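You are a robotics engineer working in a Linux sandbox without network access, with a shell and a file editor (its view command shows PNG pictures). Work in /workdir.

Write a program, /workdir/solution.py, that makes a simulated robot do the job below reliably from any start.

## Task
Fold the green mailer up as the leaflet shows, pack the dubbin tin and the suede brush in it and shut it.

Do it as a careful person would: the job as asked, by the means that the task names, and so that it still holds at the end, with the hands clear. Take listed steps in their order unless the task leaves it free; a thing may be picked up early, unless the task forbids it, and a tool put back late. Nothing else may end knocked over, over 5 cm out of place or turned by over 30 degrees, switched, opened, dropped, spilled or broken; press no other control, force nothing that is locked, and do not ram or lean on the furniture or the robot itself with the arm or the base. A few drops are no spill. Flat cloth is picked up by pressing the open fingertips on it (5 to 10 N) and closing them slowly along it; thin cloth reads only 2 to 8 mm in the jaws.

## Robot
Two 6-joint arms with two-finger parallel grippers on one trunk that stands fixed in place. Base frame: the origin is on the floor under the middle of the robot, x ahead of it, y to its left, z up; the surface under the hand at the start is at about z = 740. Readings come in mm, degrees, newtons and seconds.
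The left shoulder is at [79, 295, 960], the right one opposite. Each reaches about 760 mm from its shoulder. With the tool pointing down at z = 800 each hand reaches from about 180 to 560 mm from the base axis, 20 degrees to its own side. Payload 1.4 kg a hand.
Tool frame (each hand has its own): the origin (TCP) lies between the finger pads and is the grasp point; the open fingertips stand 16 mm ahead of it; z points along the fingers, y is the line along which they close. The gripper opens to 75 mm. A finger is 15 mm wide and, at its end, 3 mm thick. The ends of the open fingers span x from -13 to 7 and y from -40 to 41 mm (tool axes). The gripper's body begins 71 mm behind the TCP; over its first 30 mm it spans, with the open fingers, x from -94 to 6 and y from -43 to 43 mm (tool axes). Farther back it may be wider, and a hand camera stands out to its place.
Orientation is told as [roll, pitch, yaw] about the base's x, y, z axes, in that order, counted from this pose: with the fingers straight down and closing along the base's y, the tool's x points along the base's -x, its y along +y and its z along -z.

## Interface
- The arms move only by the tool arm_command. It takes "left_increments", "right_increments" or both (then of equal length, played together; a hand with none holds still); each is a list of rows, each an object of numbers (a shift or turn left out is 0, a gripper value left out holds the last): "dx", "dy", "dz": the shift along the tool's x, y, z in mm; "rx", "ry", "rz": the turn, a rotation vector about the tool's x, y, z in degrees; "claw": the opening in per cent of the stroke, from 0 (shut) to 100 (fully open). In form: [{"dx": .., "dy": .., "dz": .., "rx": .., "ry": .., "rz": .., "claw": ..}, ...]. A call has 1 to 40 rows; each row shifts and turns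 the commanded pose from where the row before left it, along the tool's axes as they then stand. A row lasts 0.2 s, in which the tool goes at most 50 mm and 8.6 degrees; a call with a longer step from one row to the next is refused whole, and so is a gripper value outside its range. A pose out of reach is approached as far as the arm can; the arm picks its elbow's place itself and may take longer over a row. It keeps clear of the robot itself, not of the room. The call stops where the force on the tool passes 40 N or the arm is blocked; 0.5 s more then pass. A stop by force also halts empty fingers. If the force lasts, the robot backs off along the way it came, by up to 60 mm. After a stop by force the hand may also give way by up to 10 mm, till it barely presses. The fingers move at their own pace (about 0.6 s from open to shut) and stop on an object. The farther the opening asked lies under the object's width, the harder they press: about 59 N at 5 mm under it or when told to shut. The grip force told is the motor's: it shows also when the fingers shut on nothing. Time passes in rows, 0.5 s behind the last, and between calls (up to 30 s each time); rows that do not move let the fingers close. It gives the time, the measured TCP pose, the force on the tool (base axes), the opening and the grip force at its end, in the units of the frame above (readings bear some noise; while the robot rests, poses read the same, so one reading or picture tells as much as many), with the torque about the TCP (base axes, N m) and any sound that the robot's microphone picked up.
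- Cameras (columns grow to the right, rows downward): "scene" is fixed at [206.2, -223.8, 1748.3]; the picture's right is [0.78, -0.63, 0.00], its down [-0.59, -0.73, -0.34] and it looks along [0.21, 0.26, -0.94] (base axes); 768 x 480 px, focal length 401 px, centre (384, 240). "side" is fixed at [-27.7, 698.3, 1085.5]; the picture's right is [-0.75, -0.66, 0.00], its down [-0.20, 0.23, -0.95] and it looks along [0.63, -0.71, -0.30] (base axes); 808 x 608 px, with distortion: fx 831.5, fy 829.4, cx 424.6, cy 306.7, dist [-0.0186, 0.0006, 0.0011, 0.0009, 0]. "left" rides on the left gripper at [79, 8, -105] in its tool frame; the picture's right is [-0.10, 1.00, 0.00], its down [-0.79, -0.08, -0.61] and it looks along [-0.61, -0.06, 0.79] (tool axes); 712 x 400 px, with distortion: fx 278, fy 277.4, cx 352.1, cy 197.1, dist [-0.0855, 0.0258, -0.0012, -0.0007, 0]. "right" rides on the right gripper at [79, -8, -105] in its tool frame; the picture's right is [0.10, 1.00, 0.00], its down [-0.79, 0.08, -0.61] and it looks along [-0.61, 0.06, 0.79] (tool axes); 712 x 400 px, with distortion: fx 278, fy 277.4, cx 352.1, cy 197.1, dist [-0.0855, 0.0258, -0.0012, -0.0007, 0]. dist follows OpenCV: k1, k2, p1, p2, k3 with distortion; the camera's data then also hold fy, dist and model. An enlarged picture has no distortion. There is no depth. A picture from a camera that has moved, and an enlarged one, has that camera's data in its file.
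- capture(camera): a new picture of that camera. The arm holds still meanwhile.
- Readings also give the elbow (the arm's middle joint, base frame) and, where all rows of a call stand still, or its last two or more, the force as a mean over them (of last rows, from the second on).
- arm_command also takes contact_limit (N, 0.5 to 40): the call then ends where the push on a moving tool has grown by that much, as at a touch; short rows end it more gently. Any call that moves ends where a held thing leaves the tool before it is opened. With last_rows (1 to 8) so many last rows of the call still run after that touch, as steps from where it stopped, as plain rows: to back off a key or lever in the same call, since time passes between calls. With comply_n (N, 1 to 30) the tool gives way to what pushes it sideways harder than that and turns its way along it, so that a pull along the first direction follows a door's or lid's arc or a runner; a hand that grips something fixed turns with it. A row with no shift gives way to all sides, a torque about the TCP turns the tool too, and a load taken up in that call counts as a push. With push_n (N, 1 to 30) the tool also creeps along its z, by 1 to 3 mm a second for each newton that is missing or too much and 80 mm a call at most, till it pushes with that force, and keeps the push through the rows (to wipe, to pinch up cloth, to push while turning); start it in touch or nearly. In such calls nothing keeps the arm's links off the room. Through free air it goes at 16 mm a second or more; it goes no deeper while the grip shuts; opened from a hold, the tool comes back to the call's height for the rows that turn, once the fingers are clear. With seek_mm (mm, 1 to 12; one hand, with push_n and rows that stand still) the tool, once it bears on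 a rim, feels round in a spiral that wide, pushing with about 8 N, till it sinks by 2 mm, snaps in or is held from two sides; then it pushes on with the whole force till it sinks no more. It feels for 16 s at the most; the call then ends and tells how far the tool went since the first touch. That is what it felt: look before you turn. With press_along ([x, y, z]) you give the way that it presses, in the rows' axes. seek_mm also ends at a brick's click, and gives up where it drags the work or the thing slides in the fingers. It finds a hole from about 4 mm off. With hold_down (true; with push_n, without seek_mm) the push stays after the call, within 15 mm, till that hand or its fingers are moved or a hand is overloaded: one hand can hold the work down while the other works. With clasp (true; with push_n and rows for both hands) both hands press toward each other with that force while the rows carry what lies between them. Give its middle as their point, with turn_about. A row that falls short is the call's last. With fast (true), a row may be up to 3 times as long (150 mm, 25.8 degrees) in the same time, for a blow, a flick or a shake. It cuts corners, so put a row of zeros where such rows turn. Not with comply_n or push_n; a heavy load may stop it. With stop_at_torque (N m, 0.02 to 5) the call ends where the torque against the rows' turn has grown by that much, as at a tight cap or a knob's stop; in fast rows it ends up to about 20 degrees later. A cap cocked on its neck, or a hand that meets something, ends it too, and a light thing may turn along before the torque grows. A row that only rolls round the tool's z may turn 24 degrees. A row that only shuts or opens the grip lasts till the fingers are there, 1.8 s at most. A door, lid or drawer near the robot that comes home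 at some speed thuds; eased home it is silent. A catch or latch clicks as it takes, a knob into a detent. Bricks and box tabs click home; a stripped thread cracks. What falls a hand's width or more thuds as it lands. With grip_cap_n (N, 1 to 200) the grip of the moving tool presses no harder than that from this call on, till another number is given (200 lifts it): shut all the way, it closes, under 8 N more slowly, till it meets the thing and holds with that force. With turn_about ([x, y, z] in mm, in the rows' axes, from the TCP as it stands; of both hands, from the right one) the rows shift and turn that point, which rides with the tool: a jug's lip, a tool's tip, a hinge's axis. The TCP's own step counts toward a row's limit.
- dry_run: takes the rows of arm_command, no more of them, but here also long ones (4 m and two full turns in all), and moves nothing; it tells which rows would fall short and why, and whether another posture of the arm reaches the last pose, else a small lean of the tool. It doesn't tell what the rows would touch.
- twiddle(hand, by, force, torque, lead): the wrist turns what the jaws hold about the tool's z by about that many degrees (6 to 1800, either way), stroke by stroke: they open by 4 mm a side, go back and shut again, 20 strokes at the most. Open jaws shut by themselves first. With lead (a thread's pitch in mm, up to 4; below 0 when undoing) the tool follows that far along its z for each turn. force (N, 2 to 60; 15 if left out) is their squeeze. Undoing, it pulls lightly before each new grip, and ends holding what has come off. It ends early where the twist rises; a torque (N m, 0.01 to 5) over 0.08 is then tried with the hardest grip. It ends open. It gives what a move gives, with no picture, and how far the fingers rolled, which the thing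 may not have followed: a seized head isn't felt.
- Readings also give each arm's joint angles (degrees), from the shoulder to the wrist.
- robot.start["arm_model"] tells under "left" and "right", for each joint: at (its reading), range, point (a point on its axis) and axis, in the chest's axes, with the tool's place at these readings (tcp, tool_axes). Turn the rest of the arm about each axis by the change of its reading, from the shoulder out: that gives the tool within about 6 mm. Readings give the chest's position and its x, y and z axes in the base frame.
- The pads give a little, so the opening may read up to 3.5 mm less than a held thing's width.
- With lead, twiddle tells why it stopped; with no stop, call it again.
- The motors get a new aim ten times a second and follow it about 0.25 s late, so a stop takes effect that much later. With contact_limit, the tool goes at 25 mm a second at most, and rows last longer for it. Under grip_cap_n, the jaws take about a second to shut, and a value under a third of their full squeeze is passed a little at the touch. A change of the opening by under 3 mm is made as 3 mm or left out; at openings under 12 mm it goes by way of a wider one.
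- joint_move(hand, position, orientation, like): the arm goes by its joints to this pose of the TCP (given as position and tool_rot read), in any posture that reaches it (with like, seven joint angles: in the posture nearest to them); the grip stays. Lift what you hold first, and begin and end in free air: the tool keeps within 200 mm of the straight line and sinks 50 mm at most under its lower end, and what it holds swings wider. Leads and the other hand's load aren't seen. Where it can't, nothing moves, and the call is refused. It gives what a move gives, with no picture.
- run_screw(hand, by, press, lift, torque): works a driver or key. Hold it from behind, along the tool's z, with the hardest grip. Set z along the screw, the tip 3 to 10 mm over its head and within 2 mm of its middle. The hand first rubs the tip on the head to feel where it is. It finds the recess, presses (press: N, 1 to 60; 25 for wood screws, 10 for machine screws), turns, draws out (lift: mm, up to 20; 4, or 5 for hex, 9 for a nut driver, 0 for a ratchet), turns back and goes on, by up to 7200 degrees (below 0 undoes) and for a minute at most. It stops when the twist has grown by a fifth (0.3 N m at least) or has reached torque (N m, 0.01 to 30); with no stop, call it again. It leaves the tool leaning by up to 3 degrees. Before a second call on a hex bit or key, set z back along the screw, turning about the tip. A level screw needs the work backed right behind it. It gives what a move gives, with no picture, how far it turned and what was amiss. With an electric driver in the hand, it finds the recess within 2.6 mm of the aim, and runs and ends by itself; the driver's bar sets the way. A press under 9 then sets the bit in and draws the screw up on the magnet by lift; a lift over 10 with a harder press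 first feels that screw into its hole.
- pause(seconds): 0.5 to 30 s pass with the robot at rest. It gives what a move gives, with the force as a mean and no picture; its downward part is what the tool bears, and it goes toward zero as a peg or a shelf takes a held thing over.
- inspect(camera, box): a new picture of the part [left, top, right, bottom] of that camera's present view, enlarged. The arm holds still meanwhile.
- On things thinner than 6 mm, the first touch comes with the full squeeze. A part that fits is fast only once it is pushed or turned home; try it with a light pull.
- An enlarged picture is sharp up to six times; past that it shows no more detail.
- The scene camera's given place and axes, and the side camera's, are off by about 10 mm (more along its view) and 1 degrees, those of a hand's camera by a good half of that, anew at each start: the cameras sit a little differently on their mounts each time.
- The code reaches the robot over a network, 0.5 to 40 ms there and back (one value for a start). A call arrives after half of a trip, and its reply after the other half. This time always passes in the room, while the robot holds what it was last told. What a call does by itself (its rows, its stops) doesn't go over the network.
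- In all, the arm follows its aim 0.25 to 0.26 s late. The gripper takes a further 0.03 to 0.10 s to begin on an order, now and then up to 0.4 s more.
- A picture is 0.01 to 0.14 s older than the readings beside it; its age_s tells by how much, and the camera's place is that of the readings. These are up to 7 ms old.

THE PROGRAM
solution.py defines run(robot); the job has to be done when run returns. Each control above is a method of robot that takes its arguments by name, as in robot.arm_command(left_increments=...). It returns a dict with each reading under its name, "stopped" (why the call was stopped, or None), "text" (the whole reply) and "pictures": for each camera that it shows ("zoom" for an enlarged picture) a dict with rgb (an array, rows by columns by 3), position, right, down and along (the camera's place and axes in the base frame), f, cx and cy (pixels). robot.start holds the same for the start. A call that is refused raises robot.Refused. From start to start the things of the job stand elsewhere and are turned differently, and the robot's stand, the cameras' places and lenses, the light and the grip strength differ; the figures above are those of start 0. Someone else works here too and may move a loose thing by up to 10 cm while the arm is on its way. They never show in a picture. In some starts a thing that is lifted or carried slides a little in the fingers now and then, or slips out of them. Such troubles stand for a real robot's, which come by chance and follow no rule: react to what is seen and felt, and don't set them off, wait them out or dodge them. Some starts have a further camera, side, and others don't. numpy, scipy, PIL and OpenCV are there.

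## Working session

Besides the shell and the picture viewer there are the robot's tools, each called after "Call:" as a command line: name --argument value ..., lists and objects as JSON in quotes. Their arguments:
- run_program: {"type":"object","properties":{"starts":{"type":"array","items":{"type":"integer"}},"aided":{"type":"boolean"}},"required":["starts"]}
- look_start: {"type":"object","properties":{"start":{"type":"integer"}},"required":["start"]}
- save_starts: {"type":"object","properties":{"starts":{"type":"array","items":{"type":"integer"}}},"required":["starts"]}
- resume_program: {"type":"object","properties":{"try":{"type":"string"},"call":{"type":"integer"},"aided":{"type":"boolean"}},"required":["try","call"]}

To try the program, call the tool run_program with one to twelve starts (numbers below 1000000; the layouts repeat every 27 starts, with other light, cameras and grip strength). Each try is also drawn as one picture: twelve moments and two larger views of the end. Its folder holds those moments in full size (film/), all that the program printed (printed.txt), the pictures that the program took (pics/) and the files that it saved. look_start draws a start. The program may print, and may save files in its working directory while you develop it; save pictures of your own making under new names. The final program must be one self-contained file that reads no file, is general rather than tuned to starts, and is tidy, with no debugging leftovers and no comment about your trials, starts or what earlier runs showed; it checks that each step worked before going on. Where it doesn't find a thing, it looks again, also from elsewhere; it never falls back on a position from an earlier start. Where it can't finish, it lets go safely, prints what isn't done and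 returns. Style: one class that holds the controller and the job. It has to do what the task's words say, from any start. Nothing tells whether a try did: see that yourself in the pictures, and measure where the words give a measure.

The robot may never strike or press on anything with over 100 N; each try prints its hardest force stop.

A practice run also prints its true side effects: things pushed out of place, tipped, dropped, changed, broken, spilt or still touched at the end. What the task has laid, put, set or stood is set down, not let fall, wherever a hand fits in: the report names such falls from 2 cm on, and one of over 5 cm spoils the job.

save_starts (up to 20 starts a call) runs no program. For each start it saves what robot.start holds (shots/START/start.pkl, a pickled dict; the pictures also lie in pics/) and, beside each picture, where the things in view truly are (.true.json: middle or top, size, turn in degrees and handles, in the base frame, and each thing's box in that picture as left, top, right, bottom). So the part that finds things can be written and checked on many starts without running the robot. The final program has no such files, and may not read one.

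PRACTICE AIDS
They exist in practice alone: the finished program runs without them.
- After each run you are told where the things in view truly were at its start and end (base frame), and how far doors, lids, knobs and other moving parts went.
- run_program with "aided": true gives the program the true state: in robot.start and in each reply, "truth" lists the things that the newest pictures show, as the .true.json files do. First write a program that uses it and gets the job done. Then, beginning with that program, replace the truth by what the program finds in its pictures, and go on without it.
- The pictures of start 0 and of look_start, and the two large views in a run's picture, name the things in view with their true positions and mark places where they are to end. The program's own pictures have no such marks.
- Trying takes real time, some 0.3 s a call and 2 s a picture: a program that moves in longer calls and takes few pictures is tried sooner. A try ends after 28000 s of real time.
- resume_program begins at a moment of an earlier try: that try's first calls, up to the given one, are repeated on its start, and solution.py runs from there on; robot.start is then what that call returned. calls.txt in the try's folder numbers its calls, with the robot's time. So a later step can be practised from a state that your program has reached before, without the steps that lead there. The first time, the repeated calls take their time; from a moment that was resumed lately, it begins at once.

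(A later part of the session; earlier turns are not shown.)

```bash
cd /workdir && cat src/h_job.py && cat src/e_survey.py
```

```text
    # ------------------------------------------------------------ the job

    def place_blank(self):
        """The next move that brings the flat blank to where its lid points at one hand, if any is needed."""
        angle = wrap(self.berth[2] - self.state[2])
        if abs(angle) > 14:
            astray = self.hub - self.in_room(BLANK_CENTRE)[:2]
            if np.linalg.norm(astray) < 140 and (push := self.plan_push(self.state[POSE], angle)[1]):
                return f"turn the blank by up to {abs(angle) // 30 * 30 + 30:.0f} degrees", self.turn_blank, *push
            poses = [self.state[POSE] + (*(astray + shift), 0) for shift in product(range(-75, 76, 25), repeat=2)]
            worth = np.reshape([self.plan_push(pose, angle)[0] for pose in poses], (7, 7)).clip(-20)
            best = cv2.blur(worth, (3, 3)).ravel() + worth.ravel()
            if worth.flat[best.argmax()] == -20:
                raise LookupError("there is no room to turn the blank")
            return "slide the blank to where it can be turned", self.drag_blank, poses[best.argmax()]
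        if not self.at(self.berth, 30, 14):
            return "slide the blank between the hands", self.drag_blank, self.berth
        return None

    def next_wall_step(self):
        """The next step toward standing front and back walls, if any is needed."""
        front, back, lid = map(self.angle, ("front", "back", "lid"))
        if front < 8 and back < 12 and lid < 10:
            return self.place_blank() or ("lift the tuck flap", self.lift_tuck, self.lead)
        if not self.at(self.berth, 70, 180):
            return "slide the blank back between the hands", self.drag_blank, self.berth
        if front < 6 or back < 12:
            return "break the walls' creases", self.break_creases, self.lead
        fronts, backs = self.tries["raise the front wall"], self.tries["raise the back wall"]
        if back < 55 and front < (81 if fronts < 2 and not backs else 65):
            return "raise the front wall", self.raise_front, self.lead
        if back < (81 if backs < 3 else 65):
            return "raise the back wall", self.raise_back, self.lead
        return None

    def next_side_step(self):
        """The next step toward finished side walls, if any is needed."""
        for side, word in HANDS.items():
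            if self.angle("outer", side) < 20 and min(self.angle(f"{end} ear", side) for end in ("front", "back")) < 70:
                return f"fold the {word} ears in", self.fold_ears, side
        for side, word in HANDS.items():
            outer, flap = self.angle("outer", side), self.flap(side)
            square, stand = f"square the walls for the {word} side", f"raise the {word} wall"
            roll = f"roll the {word} wall in"
            if crease("outer", side) in self.locked:
                continue
            if 2 * outer + flap < 13:
                return f"curl the {word} flap", self.curl_flap, side
            if min(self.angle("front"), self.angle("back")) < (83 if self.tries[square] < self.tries[roll] + 2 else 0):
                return square, self.square_walls, side
            if outer < 25 or flap < 55 and self.tries[stand] < 2 + self.tries[roll]:
                return stand, self.raise_side, side
            return roll, self.roll_wall, side
        return None

    def next_lid_step(self):
        """The next step toward a shut lid, if any is needed."""
        if self.ajar() < 35:
            return ("press the lid home", self.press_lid) if self.gap > 5 or self.ajar() > 14 else None
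        for side, word in HANDS.items():
            if self.angle("wing", side) < 88 and not self.tries["turn the box sideways"]:
                if not self.at((*self.desk, -90), 32, 10):
                    return "turn the box to face the robot", self.swing_box, (*self.desk, -90)
                return f"fold the {word} wing", self.fold_wing, side
        if not self.at((self.desk[0] - 10, 0, 0), *((90, 35) if self.tries["bend the tuck flap"] else (40, 12))):
            return "turn the box sideways", self.swing_box, (self.desk[0] - 10, 0, 0)
        if not self.brush_seated and self.tries["push the brush back"] < 3:
            return "push the brush back", self.seat_brush
        if self.angle("tuck") < 36:
            return "bend the tuck flap", self.bend_tuck
        return "close the lid", self.close_lid

    def next_step(self):
        """What is to be done next: its description, its method and the method's arguments."""
        if not self.things:
            return self.next_lid_step()
        for name in self.things:
            if not self.wall_down(-1) and self.parking(name)[1] > 18 and self.tries[f"set the {name} aside"] < 3:
                return f"set the {name} aside", self.park, name
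        if not self.tries["turn the box to face the robot"] and (step := self.next_wall_step()):
            return step
        if not self.at((*self.desk, -90), 32, 10):
            return "turn the box to face the robot", self.swing_box, (*self.desk, -90)
        name = "brush" if "brush" in self.things else "tin"
        return self.next_side_step() or (f"pack the {name}", self.pack, name)

    def attempt(self, step, *arguments):
        """Run a step, and look at what came of it."""
        try:
            step(*arguments)
        except (RuntimeError, self.robot.Refused) as trouble:
            print(f"{self.goal}: {trouble}")
            self.command = {side: self.reading(side) for side in HANDS}
        if step in (self.close_lid, self.press_lid):
            self.review_lid()
        else:
            self.survey()
        if step == self.pack:
            self.check_packed(*arguments)
        elif step == self.roll_wall:
            self.check_wall(*arguments)
        elif step == self.park:
            self.spot(*arguments)
        elif self.tries[self.goal] > 1:
            for name in self.things:
                self.spot(name)

    def run(self):
        try:
            self.get_bearings()
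            while step := self.next_step():
                self.goal = step[0]
                self.tries[self.goal] += 1
                if self.tries[self.goal] > TRIES:
                    raise LookupError(f"{TRIES} tries were not enough")
                self.attempt(*step[1:])
            print("The mailer is folded, packed and shut.")
        except (LookupError, RuntimeError, self.robot.Refused) as trouble:
            print(f"Not done: could not {self.goal} ({trouble}); the steps after that are left undone.")
            for side in list(self.busy):
                with suppress(RuntimeError, self.robot.Refused):
                    self.retire(side)


def run(robot):
    MailerPacker(robot).run()

    # ------------------------------------------------------------ keeping track

    def angle(self, name, side=None):
        return self.state[CREASES[crease(name, side)]]

    def ajar(self):
        """How far the lid stands open."""
        return 180 - self.angle("back") - self.angle("lid")

    def disturb(self, *names, side=None):
        """Note that these creases are about to be bent."""
        self.unsure |= {crease(name, side) for name in names} - self.locked
        self.bent |= self.unsure

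    def expect(self, angles, side=None):
        """Note where these creases should have come to rest, for the next survey to start from."""
        for name, angle in angles.items():
            self.state[CREASES[crease(name, side)]] = angle

    def lock(self, angles, side=None):
        """Note that the tabs now hold these creases at these angles."""
        self.expect(angles, side)
        self.locked |= {crease(name, side) for name in angles}
        self.bent, self.last_bent = self.bent - self.locked, self.last_bent - self.locked
        slots = [CREASES[name] for name in self.locked]
        self.spread[slots] = self.spread[:, slots] = 0
        self.doubt(slots, 0.3)

    def in_room(self, points, pose=None):
        pose = self.state if pose is None else pose
        return np.asarray(points, float) @ spin(pose[2]).T + (*pose[:2], BENCH)

    def in_mailer(self, pose):
        return spin(-self.state[2]) @ (pose - self.state[POSE])

    def clear_hands(self):
        for side in sorted(self.busy, key=lambda side: -self.reading(side)[0][2]):
            self.retire(side)

    def survey(self):
        """Find the mailer's place and folds in the scene camera."""
        self.clear_hands()
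        self.last_bent = set(self.unsure or self.last_bent)
        self.doubt(POSE, (10, 10, 5))
        self.doubt([CREASES[name] for name in self.bent], 2)
        for margin, search in ((60, (30, 20)), (130, (130, 60)), (300, (300, 180))):
            view = self.enlarge(self.in_room(self.place_samples(self.state)[0]), margin)
            for thorough in (False, True):
                self.doubt([CREASES[name] for name in self.unsure], 10)
                fit = self.fit_mailer(view, self.unsure, search, thorough) or 0
                self.unsure = self.misfits(view) if fit > GOOD_FIT else set(self.bent)
                if not self.unsure:
                    break
            if fit > GOOD_FIT:
                self.unsure = set()
                return
            self.doubt(POSE, (margin, margin, 30))
        raise LookupError("the mailer cannot be made out")

    def glance(self, side):
        """Set this hand against the mailer from where it now is, and check that the mailer is as it was."""
        view, state, spread = self.capture(side), self.state.copy(), self.spread
        bent = self.unsure | self.last_bent
        for play, unsure, enough in ((1, (), GOOD_FIT), (1, bent, GOOD_FIT + 0.03), (3, bent, 0.8), (1, (), 0.45)):
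            self.spread = spread.copy()
            self.doubt(POSE, (1.5, 1.5, 0.7))
            self.doubt([CREASES[name] for name in unsure], 8)
            self.doubt_hand(side, *view["carrier"], 0.25 * play, 0.7 * play)
            fit = self.fit_mailer(view, unsure, thorough=True, enough=enough)
            if fit is None or fit > enough:
                break
        self.use_frame(self.state, self.mirror)
        refolded = any(abs(self.angle(name) - state[CREASES[name]]) > 20 for name in unsure)
        if (refolded or fit is not None and fit <= enough) and self.tries[self.goal] < 3:
            raise RuntimeError("the mailer is not as it was")
        return view

    def review_lid(self):
        """Find the box again, and see from close by how far its lid stands open; from above, that hardly shows."""
        self.clear_hands()
        self.doubt(POSE, (10, 10, 5))
        self.fit_mailer(self.enlarge(self.in_room(self.place_samples(self.state)[0]), 130), (), (110, 24), enough=0.4)
        self.use_frame(self.state)
        self.fly(1, [(0, -120, 180), (0, -90, 135)], tuck_hand(20), 0)
        view, self.last_bent = self.capture(1), {"lid", "tuck"}
        self.doubt(POSE, (2, 2, 1))
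        self.doubt([CREASES[name] for name in self.last_bent], 10)
        self.doubt_hand(1, *view["carrier"], 0.25, 0.7)
        self.fit_mailer(view, self.last_bent, thorough=True, enough=0.45)
        self.clear_hands()

    def spot(self, name):
        """Find the tin or the brush: where it last was, else anywhere, else from other places of the arms."""
        if name in self.things:
            last = self.things[name]
            view = self.enlarge(np.array([(*last[:2], BENCH)]), 150)
            contrast, pose = self.find_thing(view, name, last, 90)
            if contrast > SIGHTED:
                self.things[name] = pose
                return
        for place in (None, (240, 480), (420, 170), (430, 430)):
            views = [self.scene] if place is None and name not in self.things else []
            if place:
                for side in HANDS:
                    self.place_arm(side, np.array([place[0], -side * place[1], 215.0]))
                    self.busy.add(side)
                    views.append(self.capture(side))
            contrast, pose = max((self.find_thing(view, name, (500, 0), 400) for view in (*views, self.capture())),
                                 key=lambda match: match[0])
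            if contrast > SIGHTED:
                self.things[name] = pose
                return
        raise LookupError(f"the {name} cannot be found")

    def check_packed(self, name):
        """Look where a thing has come to lie; in the box, it is done with."""
        self.spot(name)
        if (abs(self.in_mailer(self.things[name])[:2]) < (82, 52)).all():
            del self.things[name]

    def get_bearings(self):
        """Find the blank, tie all three cameras to it, and map the bench."""
        for side in CAMERAS:
            self.balance(side)
        self.scene = self.prepare(self.robot.start["pictures"]["scene"])
        views = [self.scene]
        for side in HANDS:
            self.jaws(side, 75)
            self.place_arm(side, np.array([310.0, -400.0 * side, 215.0]))
        views.append(self.capture())
        if not any((self.fit_mailer(view, search=(300, 180)) or 0) > GOOD_FIT for view in views[::-1]):
            raise LookupError("the mailer cannot be found")
        self.survey()
        for side in HANDS:
            for back in (50, 110, 0):
                centre = self.in_room(BLANK_CENTRE)
                place = (np.clip(centre[0] - back, 290, 430), -side * np.clip(70 - side * centre[1], 10, 250), 150)
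                self.use_frame((0, 0, 0))
                self.fly(side, place, lean(0, 0, 180))
                view = self.capture(side)
                if self.calibrate_mount(side, view) and (self.fit_mailer(view) or 0) > GOOD_FIT:
                    break
                self.survey()
            self.retire(side)
            views += [view, self.capture(side)]
        self.survey()
        for name in THINGS:
            self.spot(name)
        self.map_bench(views)

    def map_bench(self, views):
        """The bench's edges, the room on it, and the places where the mailer is worked on."""
        for view in views:
            self.note_bench(view)
        bare = cv2.morphologyEx(self.bare.astype(np.uint8), cv2.MORPH_OPEN, np.ones((5, 5), np.uint8))
        xs, ys = self.cells[..., 0], self.cells[..., 1]
        movable = np.zeros_like(bare)
        solids = [self.in_room(np.c_[outline, outline[:, 0] * 0]) for *_, outline in PANELS.values()]
        solids += [self.in_room(np.c_[THINGS[name][0], THINGS[name][0][:, 0] * 0], pose)
                   for name, pose in self.things.items()]
        for solid in solids:
            cv2.fillConvexPoly(movable, np.round((solid[:, :2] - ROOM[0]) / CELL).astype(np.int32)[:, ::-1], 1)
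        top, step = (bare | movable).astype(float), np.repeat([1, -1], 8)
        self.edge = xs[np.convolve(top[:90, abs(ys[0]) < 280].mean(1), step, "same").argmax(), 0]
        near = (xs[:, 0] > self.edge) & (xs[:, 0] < self.edge + 260)
        self.end = ys[0, np.where(ys[0] > 200, np.convolve(top[near].mean(0), step, "same"), 0).argmin()]
        free = bare | cv2.dilate(movable, np.ones((11, 11), np.uint8)) | (xs < self.edge + 16) | (ys > self.end - 16)
        free = cv2.morphologyEx(free, cv2.MORPH_CLOSE, np.ones((9, 9), np.uint8))
        self.room = cv2.distanceTransform(free, cv2.DIST_L2, 5) * CELL
        blocked = free == 0
        back = xs[blocked & (abs(ys) < 150) & (xs > self.edge + 150)].min(initial=900)
        x = min(max(420, self.edge + 100), max(back - BLANK_RADIUS - 20, self.edge + 100))
        right = ys[blocked & (abs(xs - x) < 110) & (ys < -100)].max(initial=-600)
        self.hub = np.array([x, np.clip((self.end + right) / 2, -50, 50)])
        self.desk = np.array([445.0, self.hub[1]])
        x = max(x, np.clip(back - 200, 350, 410))
        places = {1: (x, max(0, right + 405), 180), -1: (x, min(0, self.end - 280), 0)}
        self.lead = min(HANDS, key=lambda side: abs(wrap(places[side][2] - self.state[2]))
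                        + 20 * side + 999 * (abs(places[side][1]) > 115))
        self.berth = np.array(places[self.lead])

    def clearance(self, points):
        """How far these points lie from what must stay where it is."""
        return self.pick(self.room, ((points[..., :2] - ROOM[0]) / CELL)[..., ::-1].reshape(-1, 1, 2)).reshape(
            points.shape[:-1])

    def from_brink(self, points):
        return np.minimum(points[..., 0] - self.edge, self.end - points[..., 1])

    def twist(self, side, points, rotations):
        """How far the hand's camera is turned from facing the shoulder."""
        home, camera = self.shoulder(side)[:2] - points[..., :2], rotations[..., 0]
        return abs(wrap(bearing(home) - bearing(camera)))

    def can_work(self, side, points, rotations, stretch=0):
        """Whether the hand can be at these points of the bench without meeting the shoulder or the trunk."""
        tips = np.concatenate([points[..., :2], points[..., :1] * 0 + BENCH + 10], -1)
        clear = (tips + rotations @ (100, 0, -150))[..., 0] > self.chest[0] + 170
        clear &= (self.posture(side, tips, rotations)[0] > REACH[0] + 23) & (self.twist(side, tips, rotations) < 95)
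        return clear & (self.overreach(side, tips, rotations) < stretch)
```

```bash
cd /workdir && cat src/a_head.py src/b_arms.py
```

```text
"""Fold the green mailer, pack the dubbin tin and the suede brush in it and shut it.

Lengths are in mm and angles in degrees.  The mailer's own frame has its origin on the
bench under the middle of the base panel, y toward the lid and z up.  A side is +1 for
the right and -1 for the left, both of the mailer and of the robot.
"""
from collections import Counter
from contextlib import suppress
from itertools import product

import cv2
import numpy as np
from scipy.spatial.transform import Rotation

BENCH = 740.0
CARD = 3.0
HANDS = {1: "right", -1: "left"}
UP = np.array([0.0, 0.0, 1.0])
TIP = np.array([0.0, 0.0, 16.0])
DOWN = np.diag([-1.0, 1.0, -1.0])


def unit(v):
    return np.asarray(v, float) / np.linalg.norm(v)


def turn(vector):
    return Rotation.from_rotvec(vector, degrees=True).as_matrix()


def spin(angle):
    return turn(UP * angle)


def rotvec(matrix):
    return Rotation.from_matrix(matrix).as_rotvec(degrees=True)


def wrap(angle, period=360):
    return (angle + period / 2) % period - period / 2


def heading(angle):
    return np.array([np.cos(np.radians(angle)), np.sin(np.radians(angle)), 0.0])


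def bearing(way):
    return np.degrees(np.arctan2(way[..., 1], way[..., 0]))


def lean(toward, tilt, camera):
    """A hand whose wrist leans by tilt toward one heading, its camera at another."""
    return turn(heading(toward + 90) * tilt) @ spin(camera - 180) @ DOWN


def wall_hand(outward, back=27):
    """A hand astride a side wall, leaning back toward the robot and out from the box."""
    return turn([0, outward, 0]) @ lean(-90, back, -90)


def bench_hand(point, camera):
    """A hand at this point of the bench, leaning toward its camera the more the farther out it is."""
    return lean(camera, np.clip((point[0] - 280) / 7, 0, 36), camera)


def tuck_hand(tilt, camera=180, skew=20):
    """A hand astride the tuck flap, leaning toward the box's front and toward its own camera."""
    return lean(-90, tilt, camera) @ turn([0, -skew, 0])


def upright(angle):
    """The direction that rises by this angle from the mailer's y."""
    return np.array([0.0, np.cos(np.radians(angle)), np.sin(np.radians(angle))])


def tuck_edge(front, back, lid, tuck, width=42.4):
    """A point on the tuck flap while the front wall lies on the bench and the rest is lifted."""
    links = zip((107, 49.1, 103.5, width), np.cumsum([front, back, lid, tuck]))
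    return (0, -53.5, CARD / 2) + sum(length * upright(angle) for length, angle in links)


def on_tuck(ajar, tuck=0, along=0, off=0):
    """A point along the tuck flap and off its outer face, while the lid stands ajar by this angle."""
    way = 180 - ajar + tuck
    return (0, 53.5, 50.6) + 103.5 * upright(180 - ajar) + along * upright(way) + off * upright(way - 90)


def oblong(x0, x1, y0, y1):
    return [(x0, y0), (x1, y0), (x1, y1), (x0, y1)]


def die_line():
    """The blank's panels: parent, a point of the crease, the crease's axis, outline."""
    ear = np.array([(84.8, 56.5), (129.6, 56.5), (133.4, 60.5), (133.4, 83.4), (108.7, 97.7), (84.8, 99)])
    wing = [(76.8, 105.3), (89, 108.5), (106, 127), (116.6, 148.3), (116.6, 185.1), (76.8, 199.5)]
    tuck = np.array([(72.3, 206.1), (72.3, 228), (70.7, 235), (66.2, 242), (59, 247), (51, 248.5)])
    panels = {
        "base": (None, (0, 0), (0, 0), oblong(-88.2, 88.2, -53.5, 53.5)),
        "front": ("base", (0, -53.5), (-1, 0), oblong(-84.8, 84.8, -101, -53.5)),
        "back": ("base", (0, 53.5), (1, 0), oblong(-84.8, 84.8, 53.5, 102.6)),
        "lid": ("back", (0, 102.6), (1, 0), oblong(-76.8, 76.8, 102.6, 206.1)),
        "tuck": ("lid", (0, 206.1), (1, 0), np.vstack([tuck, tuck[::-1] * (-1, 1)])),
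    }
    for side, word in HANDS.items():
        for name, parent, x, outline in (
                ("front ear", "front", 84.8, ear[::-1] * (1, -1)),
                ("back ear", "back", 84.8, ear),
                ("outer", "base", 88.2, oblong(88.2, 137.3, -53.5, 53.5)),
                ("top", f"{word} outer", 137.3, oblong(137.3, 144, -50.2, 50.2)),
                ("inner", f"{word} top", 144, [(144, -49.7), (189.8, -47), (189.8, 47), (144, 49.7)]),
                ("wing", "lid", 76.8, wing)):
            panels[f"{word} {name}"] = (parent, (side * x, 0), (0, -side), np.array(outline)[::side] * (side, 1))
    return {name: (*rest, np.array(outline, float)) for name, (*rest, outline) in panels.items()}


def crease(name, side):
    """The full name of a crease, which has a side unless there is only one of its kind."""
    return name if name in PANELS else f"{HANDS[side]} {name}"


PANELS = die_line()
OUTLINE = np.vstack([np.c_[outline, outline[:, 0] * 0] for *_, outline in PANELS.values()])

# The estimated state: the mailer's x, y and yaw, the angle of each crease, the errors of the
# arms' joint readings, and the errors (a turn and a shift) of the scene's (0) and the hands' cameras.
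POSE = slice(0, 3)
CREASES = {name: 3 + index for index, name in enumerate(list(PANELS)[1:])}
JOINTS = {1: slice(19, 25), -1: slice(25, 31)}
CAMERAS = {0: slice(31, 37), 1: slice(37, 43), -1: slice(43, 49)}
FIRST_DOUBT = np.r_[999, 999, 360, [0.3] * 16, [0] * 12, [0.8] * 3, [9] * 3, [0.5, 0.5, 0.5, 1.2, 1.2, 3] * 2]

# Outline seen from above, and the heights between which the thing shows its colour.
THINGS = {
    "tin": (np.array([27 * heading(angle)[:2] for angle in range(0, 360, 15)]), (0, 20)),
    "brush": (np.array(oblong(-47.5, 47.5, -17, 17)), (10, 24)),
}
TIPPED_BRUSH = (np.array(oblong(-47.5, 47.5, -7, 7)), (0, 34))
STOWAGE = {"tin": (-27, 24), "brush": (32, 14)}
WIDTHS = {"tin": (49, 57), "brush": (20, 37)}
WOOD = np.array([164.0, 143.0, 99.0])
CELL = 4.0
ROOM = (np.array([100.0, -600.0]), np.array([900.0, 600.0]))
GOOD_FIT, SIGHTED, CONFIRMED = 0.6, 0.9, 0.6
LONG_ARMED = ("front", "back", "lid")
CHAINS = (("back", "lid"), ("lid", "tuck"), ("right outer", "right inner"), ("left outer", "left inner"))

# A finger's cross-sections (z from the tip, span in x, thickness), the palm, and the peaks of the open fingers.
FINGER = ((2, (-9, 7), 3), (-24, (-31, 8), 7), (-50, (-56, 8), 17), (-72, (-60, 8), 22))
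PALM = list(product((-94, 8), (-62, 62), (-72, -110)))
FINGERTIPS = np.array([(5.0, -40.0, 0.0), (5.0, 40.0, 0.0)])
# The arm's links from the shoulder out, and from the last joints' crossing to the fingertips (tool axes).
SHOULDER, UPPER_ARM, FOREARM, WRIST, KNUCKLE = 20.0, 264.0, 252.0, 74.0, np.array([45.0, 0.0, 181.0])
REACH, WRIST_RANGE = (142.0, 504.0), (-69.0, 97.0)
JOINT_STIFFNESS = np.array([250e3, 300e3, 300e3, 18e3, 25e3, 8e3])

# The angles between which each kind of crease can come to rest.
SPANS = {"front": (-3, 108), "back": (-3, 108), "lid": (-60, 96), "tuck": (-18, 126), "ear": (-96, 120),
         "outer": (-6, 108), "top": (-6, 96), "inner": (-50, 114), "wing": (-18, 126)}

# For sliding the flat blank: its centre of friction and the friction's mean radius, and
# spots on its right half where a fingertip can turn it, each with the way to push.
BLANK_CENTRE, BLANK_GYRATION, BLANK_RADIUS = np.array([0.0, 52.0, 0.0]), 125.0, 215.0
PUSHES = (((168, -48.3, 0), (0, 1, 0)), ((168, 48.3, 0), (0, -1, 0)), ((72.3, 220, 0), (-1, 0, 0)))

# For taking a thing: how far the hand leans, and its way down to where it looks at the thing.
GRIP_TILT, APPROACH = 41, ((0, -35, 170), (0, -35, 75))
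TRIES = 7


class MailerPacker:
    """The controller of the two arms, and the job."""

    def __init__(self, robot):
        self.robot, self.reply = robot, robot.start
        self.arms, self.chest = robot.start["arm_model"], np.array(robot.start["chest position"], float)
        self.command = {side: self.reading(side) for side in HANDS}
        self.point = dict.fromkeys(HANDS, np.zeros(3))
        self.mount = dict.fromkeys(HANDS, np.zeros(3))
        self.gain = dict.fromkeys(CAMERAS, np.float32(1))
        self.busy, self.holding, self.clicks = set(), {}, Counter()
        self.goal, self.brush_seated, self.gap = "find the mailer, the tin and the brush", False, np.inf
        self.state, self.spread = np.r_[450.0, 0 * FIRST_DOUBT[1:]], np.diag(FIRST_DOUBT ** 2)
        self.bent, self.last_bent, self.unsure, self.locked = set(), set(), set(), set()
        self.random = np.random.default_rng(0)
        self.cells = np.stack(np.meshgrid(*(np.arange(a, b, CELL) for a, b in zip(*ROOM)), indexing="ij"), -1)
        self.bare = np.zeros(self.cells.shape[:2], bool)
        self.wood, self.things, self.missed, self.tries = {}, {}, np.zeros(2), Counter()
        for side in HANDS:
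            self.doubt_hand(side, (320, -220 * side, BENCH + 20), DOWN, 2.5, 2.5)
        self.use_frame((0, 0, 0))
        self.build_model()

    # ------------------------------------------------------------ the arms

    def reading(self, side):
        hand = HANDS[side]
        rotation = Rotation.from_euler("xyz", self.reply[f"{hand}_tool_rot"], degrees=True).as_matrix() @ DOWN
        return np.array(self.reply[f"{hand}_position"], float), rotation

    def opening(self, side):
        return self.reply[f"{HANDS[side]}_opening"]

    def shoulder(self, side):
        return self.chest + np.multiply(self.arms[HANDS[side]]["point"][0], (1, 1, 0))

    def posture(self, side, tips, rotations):
        """The span from shoulder to wrist, and the slopes of forearm and wrist, for these poses of the fingertips."""
        fingers = rotations[..., 2]
        knuckle = tips - rotations @ KNUCKLE - self.shoulder(side)
        radius = np.linalg.norm(knuckle[..., :2], axis=-1)
        pitch = np.arctan2(fingers[..., 2], (fingers[..., :2] * knuckle[..., :2]).sum(-1) / radius)
        out, up = radius - SHOULDER - WRIST * np.cos(pitch), knuckle[..., 2] - WRIST * np.sin(pitch)
        span = np.hypot(out, up)
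        droop = np.arccos(np.clip((span ** 2 + FOREARM ** 2 - UPPER_ARM ** 2) / (2 * span * FOREARM), -1, 1))
        return span, np.degrees(np.arctan2(up, out) - droop), np.degrees(pitch)

    def joints(self, side, tip, rotation):
        """The axis of each joint and a point on it, for this pose of the fingertips."""
        _, forearm, pitch = self.posture(side, tip, rotation)
        shoulder, knuckle = self.shoulder(side), tip - rotation @ KNUCKLE
        out = unit((knuckle - shoulder) * (1, 1, 0))
        across, plane = np.cross(UP, out), np.array([out, UP, 0 * UP])
        wrist = knuckle - WRIST * heading(pitch) @ plane
        elbow = wrist - FOREARM * heading(forearm) @ plane
        return (np.array([UP, across, across, across, heading(pitch + 90) @ plane, rotation[:, 2]]),
                np.array([shoulder, shoulder + SHOULDER * out, elbow, wrist, knuckle, knuckle]))

    def turn_joints(self, side, tip, rotation, angles):
        """The pose of the fingertips once the joints are turned by these angles."""
        axes, pivots = self.joints(side, tip, rotation)
        for swing, pivot in zip(turn(axes * angles[:, None])[::-1], pivots[::-1]):
            tip, rotation = pivot + swing @ (tip - pivot), swing @ rotation
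        return tip, rotation

    def overreach(self, side, tips, rotations):
        """How far these poses lie beyond the elbow's or the wrist's range."""
        span, forearm, pitch = self.posture(side, tips, rotations)
        bend = forearm - pitch
        return np.max([span - REACH[1], REACH[0] - span, 2 * (bend - WRIST_RANGE[1]), 2 * (WRIST_RANGE[0] - bend)], 0)

    def within_reach(self, side, point, rotation):
        """The hand's turn, leaned to or from the shoulder as far as it takes to reach the point."""
        home = self.basis.T @ (self.shoulder(side) - self.origin) - point
        axis = unit(np.cross(UP, home))
        for angle in sorted(range(-30, 41), key=abs):
            position, facing = self.to_robot(side, point, turn(axis * angle) @ rotation)
            if self.overreach(side, position + facing @ TIP, facing) < 0:
                return turn(axis * angle) @ rotation
        return rotation

    def use_frame(self, pose, mirror=1):
        """Give all places in this frame from now on.  Steps are written for the right hand and mirrored."""
        self.origin, self.mirror = np.array([pose[0], pose[1], BENCH]), mirror
        self.basis = spin(pose[2]) * (mirror, 1, 1)

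    def to_frame(self, side, position, rotation):
        """The working point and the turn of a hand in the frame, from a pose as the robot tells it."""
        tip, rotation = self.turn_joints(side, position + rotation @ TIP, rotation, self.state[JOINTS[side]])
        turned = self.basis.T @ rotation * (1, self.mirror, 1)
        return self.basis.T @ (tip - self.origin) + turned @ self.point[side], turned

    def to_robot(self, side, point, turned):
        tip = self.origin + self.basis @ (point - turned @ self.point[side])
        rotation = self.basis @ turned * (1, self.mirror, 1)
        tip, rotation = self.turn_joints(side, tip, rotation, -self.state[JOINTS[side]])
        return tip - rotation @ TIP, rotation

    def tip(self, side):
        return self.to_frame(side, *self.reading(side))[0]

    def aim(self, side):
        return self.to_frame(side, *self.command[side])[0]

    def attitude(self, side):
        return self.to_frame(side, *self.command[side])[1]

    def use_finger(self, side, rotation, opening, toward):
        """Work with the end of the finger that lies in this direction."""
        self.point[side] = np.array([0, np.sign(rotation[:, 1] @ toward) * opening / 2, 0])

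    def poses(self, side, points, rotations):
        """One or more points, each with its turn: its own, one for all, or the present one."""
        points = np.reshape(points, (-1, 3)).astype(float)
        return points, np.broadcast_to(self.attitude(side) if rotations is None else rotations, (len(points), 3, 3))

    def rows(self, side, points, rotations, step):
        rows = []
        for point, rotation in zip(points, rotations):
            start, turned = self.to_frame(side, *self.command[side])
            swing = rotvec(turned.T @ self.within_reach(side, point, rotation))
            count = int(max(np.linalg.norm(point - start) / step, np.linalg.norm(swing) / 7)) + 1
            for share in np.arange(1, count + 1) / count:
                here, facing = self.command[side]
                there, next_facing = self.command[side] = self.to_robot(
                    side, start + (point - start) * share, turned @ turn(swing * share))
                change = np.r_[facing.T @ (there - here), rotvec(facing.T @ next_facing)]
                rows.append(dict(zip(("dx", "dy", "dz", "rx", "ry", "rz"), change.tolist())))
        return rows

    def passable(self, side, points, rotation):
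        """Whether the robot finds that the hand could go through these points."""
        command = self.command[side]
        rows = self.rows(side, *self.poses(side, points, rotation), 100)
        self.command[side] = command
        return "fall short" not in self.robot.dry_run(**{f"{HANDS[side]}_increments": rows[:40]})["text"]

    def send(self, side, rows, **options):
        """Play the rows.  Tells whether a touch, or card leaving the open fingers, ended them early."""
        self.busy.add(side)
        for first in range(0, len(rows), 40):
            self.reply = self.robot.arm_command(**{f"{HANDS[side]}_increments": rows[first:first + 40]}, **options)
            self.clicks[side] += str(self.reply.get("heard")).count("click")
            if self.reply["stopped"]:
                self.command = {each: self.reading(each) for each in HANDS}
                if "contact_limit" in options or ("held" in self.reply["stopped"] and side not in self.holding):
                    return True
                raise RuntimeError(f"the {HANDS[side]} hand was stopped")
            if any(key.startswith(f"{HANDS[side]} hand out of reach") for key in self.reply):
                shortfall = np.linalg.norm(self.aim(side) - self.tip(side))
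                self.command[side] = self.reading(side)
                if shortfall > 20:
                    raise RuntimeError(f"the {HANDS[side]} hand fell short")
        return False

    def move(self, side, points, rotations=None, opening=None, step=30, rest=0, **options):
        """Take the working point through these points.  Tells whether a touch ended the move."""
        points, rotations = self.poses(side, points, rotations)
        claw = {} if opening is None else {"claw": opening / 0.75}
        for _ in range(3):
            path = np.vstack([self.aim(side), points])
            rows = self.rows(side, points, rotations, step) + [{"dx": 0.0}] * rest
            stopped = self.send(side, [{**row, **claw} for row in rows], **options)
            if not stopped or "contact_limit" in options:
                return stopped
            gaps = np.linalg.norm(path - self.tip(side), axis=1)
            leg = np.argmin(gaps[:-1] + gaps[1:] - np.linalg.norm(np.diff(path, axis=0), axis=1))
            points, rotations = points[leg:], rotations[leg:]
        raise RuntimeError(f"the {HANDS[side]} hand was stopped")

    def shift(self, side, offset, **options):
        return self.move(side, self.aim(side) + offset, **options)

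    def fly(self, side, points, rotations=None, opening=None):
        """Move through free air, and see to it that the hand arrives."""
        self.move(side, points, rotations, opening, step=38, rest=2)
        goal, rotation = self.to_frame(side, *self.command[side])
        for attempt in range(3):
            point, turned = self.to_frame(side, *self.reading(side))
            if np.linalg.norm(point - goal) < 4 and np.linalg.norm(rotvec(turned.T @ rotation)) < 1.8:
                return
            if attempt:
                self.command[side] = self.reading(side)
            self.move(side, goal, rotation, rest=3)

    def steer(self, side, points, rotations=None, beside=None, tolerance=3, tries=2, give=22):
        """Follow the points under load, making up for the arm's give and for the other hand's."""
        points, rotations = self.poses(side, points, rotations)
        lead, anchor = self.aim(side) - self.tip(side), beside and self.tip(beside)

        def carried(point):
            return point + (self.tip(beside) - anchor) * (1, 1, 0) if beside else point

        for point, rotation in zip(points, rotations):
            for _ in range(tries):
                self.move(side, carried(point) + lead, rotation, step=10)
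                miss = carried(point) - self.tip(side)
                lead, stiff = lead + 0.7 * miss, rotation[:, 2]
                sideways = lead - stiff * (lead @ stiff)
                lead = sideways * min(1, give / np.linalg.norm(sideways)) + stiff * np.clip(lead @ stiff, -5, 5)
                if np.linalg.norm(miss) < tolerance:
                    break

    def jaws(self, side, opening):
        self.holding.pop(side, None)
        self.send(side, [{"claw": opening / 0.75}])

    def grip(self, side, force, thinnest=0, thickest=75):
        """Shut the fingers with this force, and check what they hold."""
        self.holding[side] = min(75, thickest + 12)
        self.send(side, [{"claw": 0.0}] * 7, grip_cap_n=force)
        if self.opening(side) > thickest:
            self.wait(1)
        self.check_grip(side, thinnest, thickest)

    def check_grip(self, side, thinnest, thickest):
        if not thinnest <= self.opening(side) + 0.5 <= thickest + 1:
            raise RuntimeError(f"the {HANDS[side]} hand does not hold what it should")

    def wait(self, seconds):
        self.reply = self.robot.pause(seconds=seconds)

    def bear_down(self, side, force, **options):
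        """Command the pose that makes the soft arm press down with this force and stay as it stands."""
        position, facing = self.reading(side)
        point, turned = self.to_frame(side, position, facing)
        axes, pivots = self.joints(side, position + facing @ TIP, facing)
        levers = np.cross(axes, position + facing @ TIP - pivots)
        gives = -force * levers[:, 2] / JOINT_STIFFNESS
        lead, bend = gives @ levers - 0.05 * force * UP, np.degrees(gives) @ axes
        self.move(side, point + lead @ self.basis * (1, 1, 0.8), turn(bend @ self.basis * self.mirror) @ turned,
                  step=4, **options)

    def downward(self, side):
        return (-self.command[side][1][2]).tolist()

    def touch(self, side, x, y, level=0, start=12):
        """Lower the working point onto the surface at about this height, and tell where it was met."""
        self.fly(side, [(x, y, level + start + 18), (x, y, level + start)])
        for limit in (4, 6, 9):
            stopped = self.move(side, (x, y, level - 14), step=3, contact_limit=limit)
            if not stopped or self.tip(side)[2] < level + 6:
                break
        self.command[side] = self.reading(side)
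        if not level - 9 < self.tip(side)[2] < level + 12:
            raise RuntimeError("the fingertip does not meet the surface where it should")
        return self.tip(side)[2]

    def pin(self, side, x, y, force):
        """Hold the card down at this spot until the hand is lifted."""
        self.touch(side, x, y, CARD)
        self.hold_down(side, force)

    def hold_down(self, side, force):
        self.bear_down(side, force, rest=2, push_n=force, hold_down=True, press_along=self.downward(side))

    def lift(self, side, offset):
        """Take the hand off what it presses on; pressing has moved its command by an untold amount."""
        point, rotation = self.to_frame(side, *self.reading(side))
        self.move(side, [point + UP * 12, point + UP * 12 + offset], rotation, step=20, rest=2)
        self.command[side] = self.reading(side)

    def retire(self, side):
        """Set down or let go of what the hand holds, draw it back, and take it out of the scene camera's view."""
        self.point[side] = np.zeros(3)
        self.use_frame((0, 0, 0))
        if side in self.holding:
            self.wait(1)
            with suppress(RuntimeError):
                if self.opening(side) > WIDTHS["brush"][0]:
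                    self.move(side, self.tip(side) * (1, 1, 0), step=4, contact_limit=5)
            self.jaws(side, self.holding[side])
        back = -self.attitude(side)[:, 2]
        near = np.linalg.norm(self.tip(side)[:2] - self.state[:2]) < 170
        rise = (205 if near else 130) - self.tip(side)[2]
        if rise > 10:
            way = unit(back + UP)
            with suppress(RuntimeError):
                self.move(side, [self.aim(side) + back * 30, self.aim(side) + back * 15 + way * max(rise, 30) / way[2]])
            self.command[side] = self.reading(side)
        home = np.array([310.0, -400.0 * side, 215.0])
        with suppress(RuntimeError):
            self.move(side, home, lean(0, 0, 180), step=38)
        self.place_arm(side, home)

    def place_arm(self, side, point):
        """Go by the joints to an upright pose, which also makes the command known exactly."""
        position, like = point + UP * (BENCH + TIP[2]), self.arms[HANDS[side]]["at"]
        self.reply = self.robot.joint_move(hand=HANDS[side], position=position.tolist(), orientation=[0, 0, 0],
                                           like=[*like[:4], 70, 90, 0])
        self.command[side] = self.reading(side) if self.reply["stopped"] else (position, DOWN)
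        self.busy.discard(side)
```

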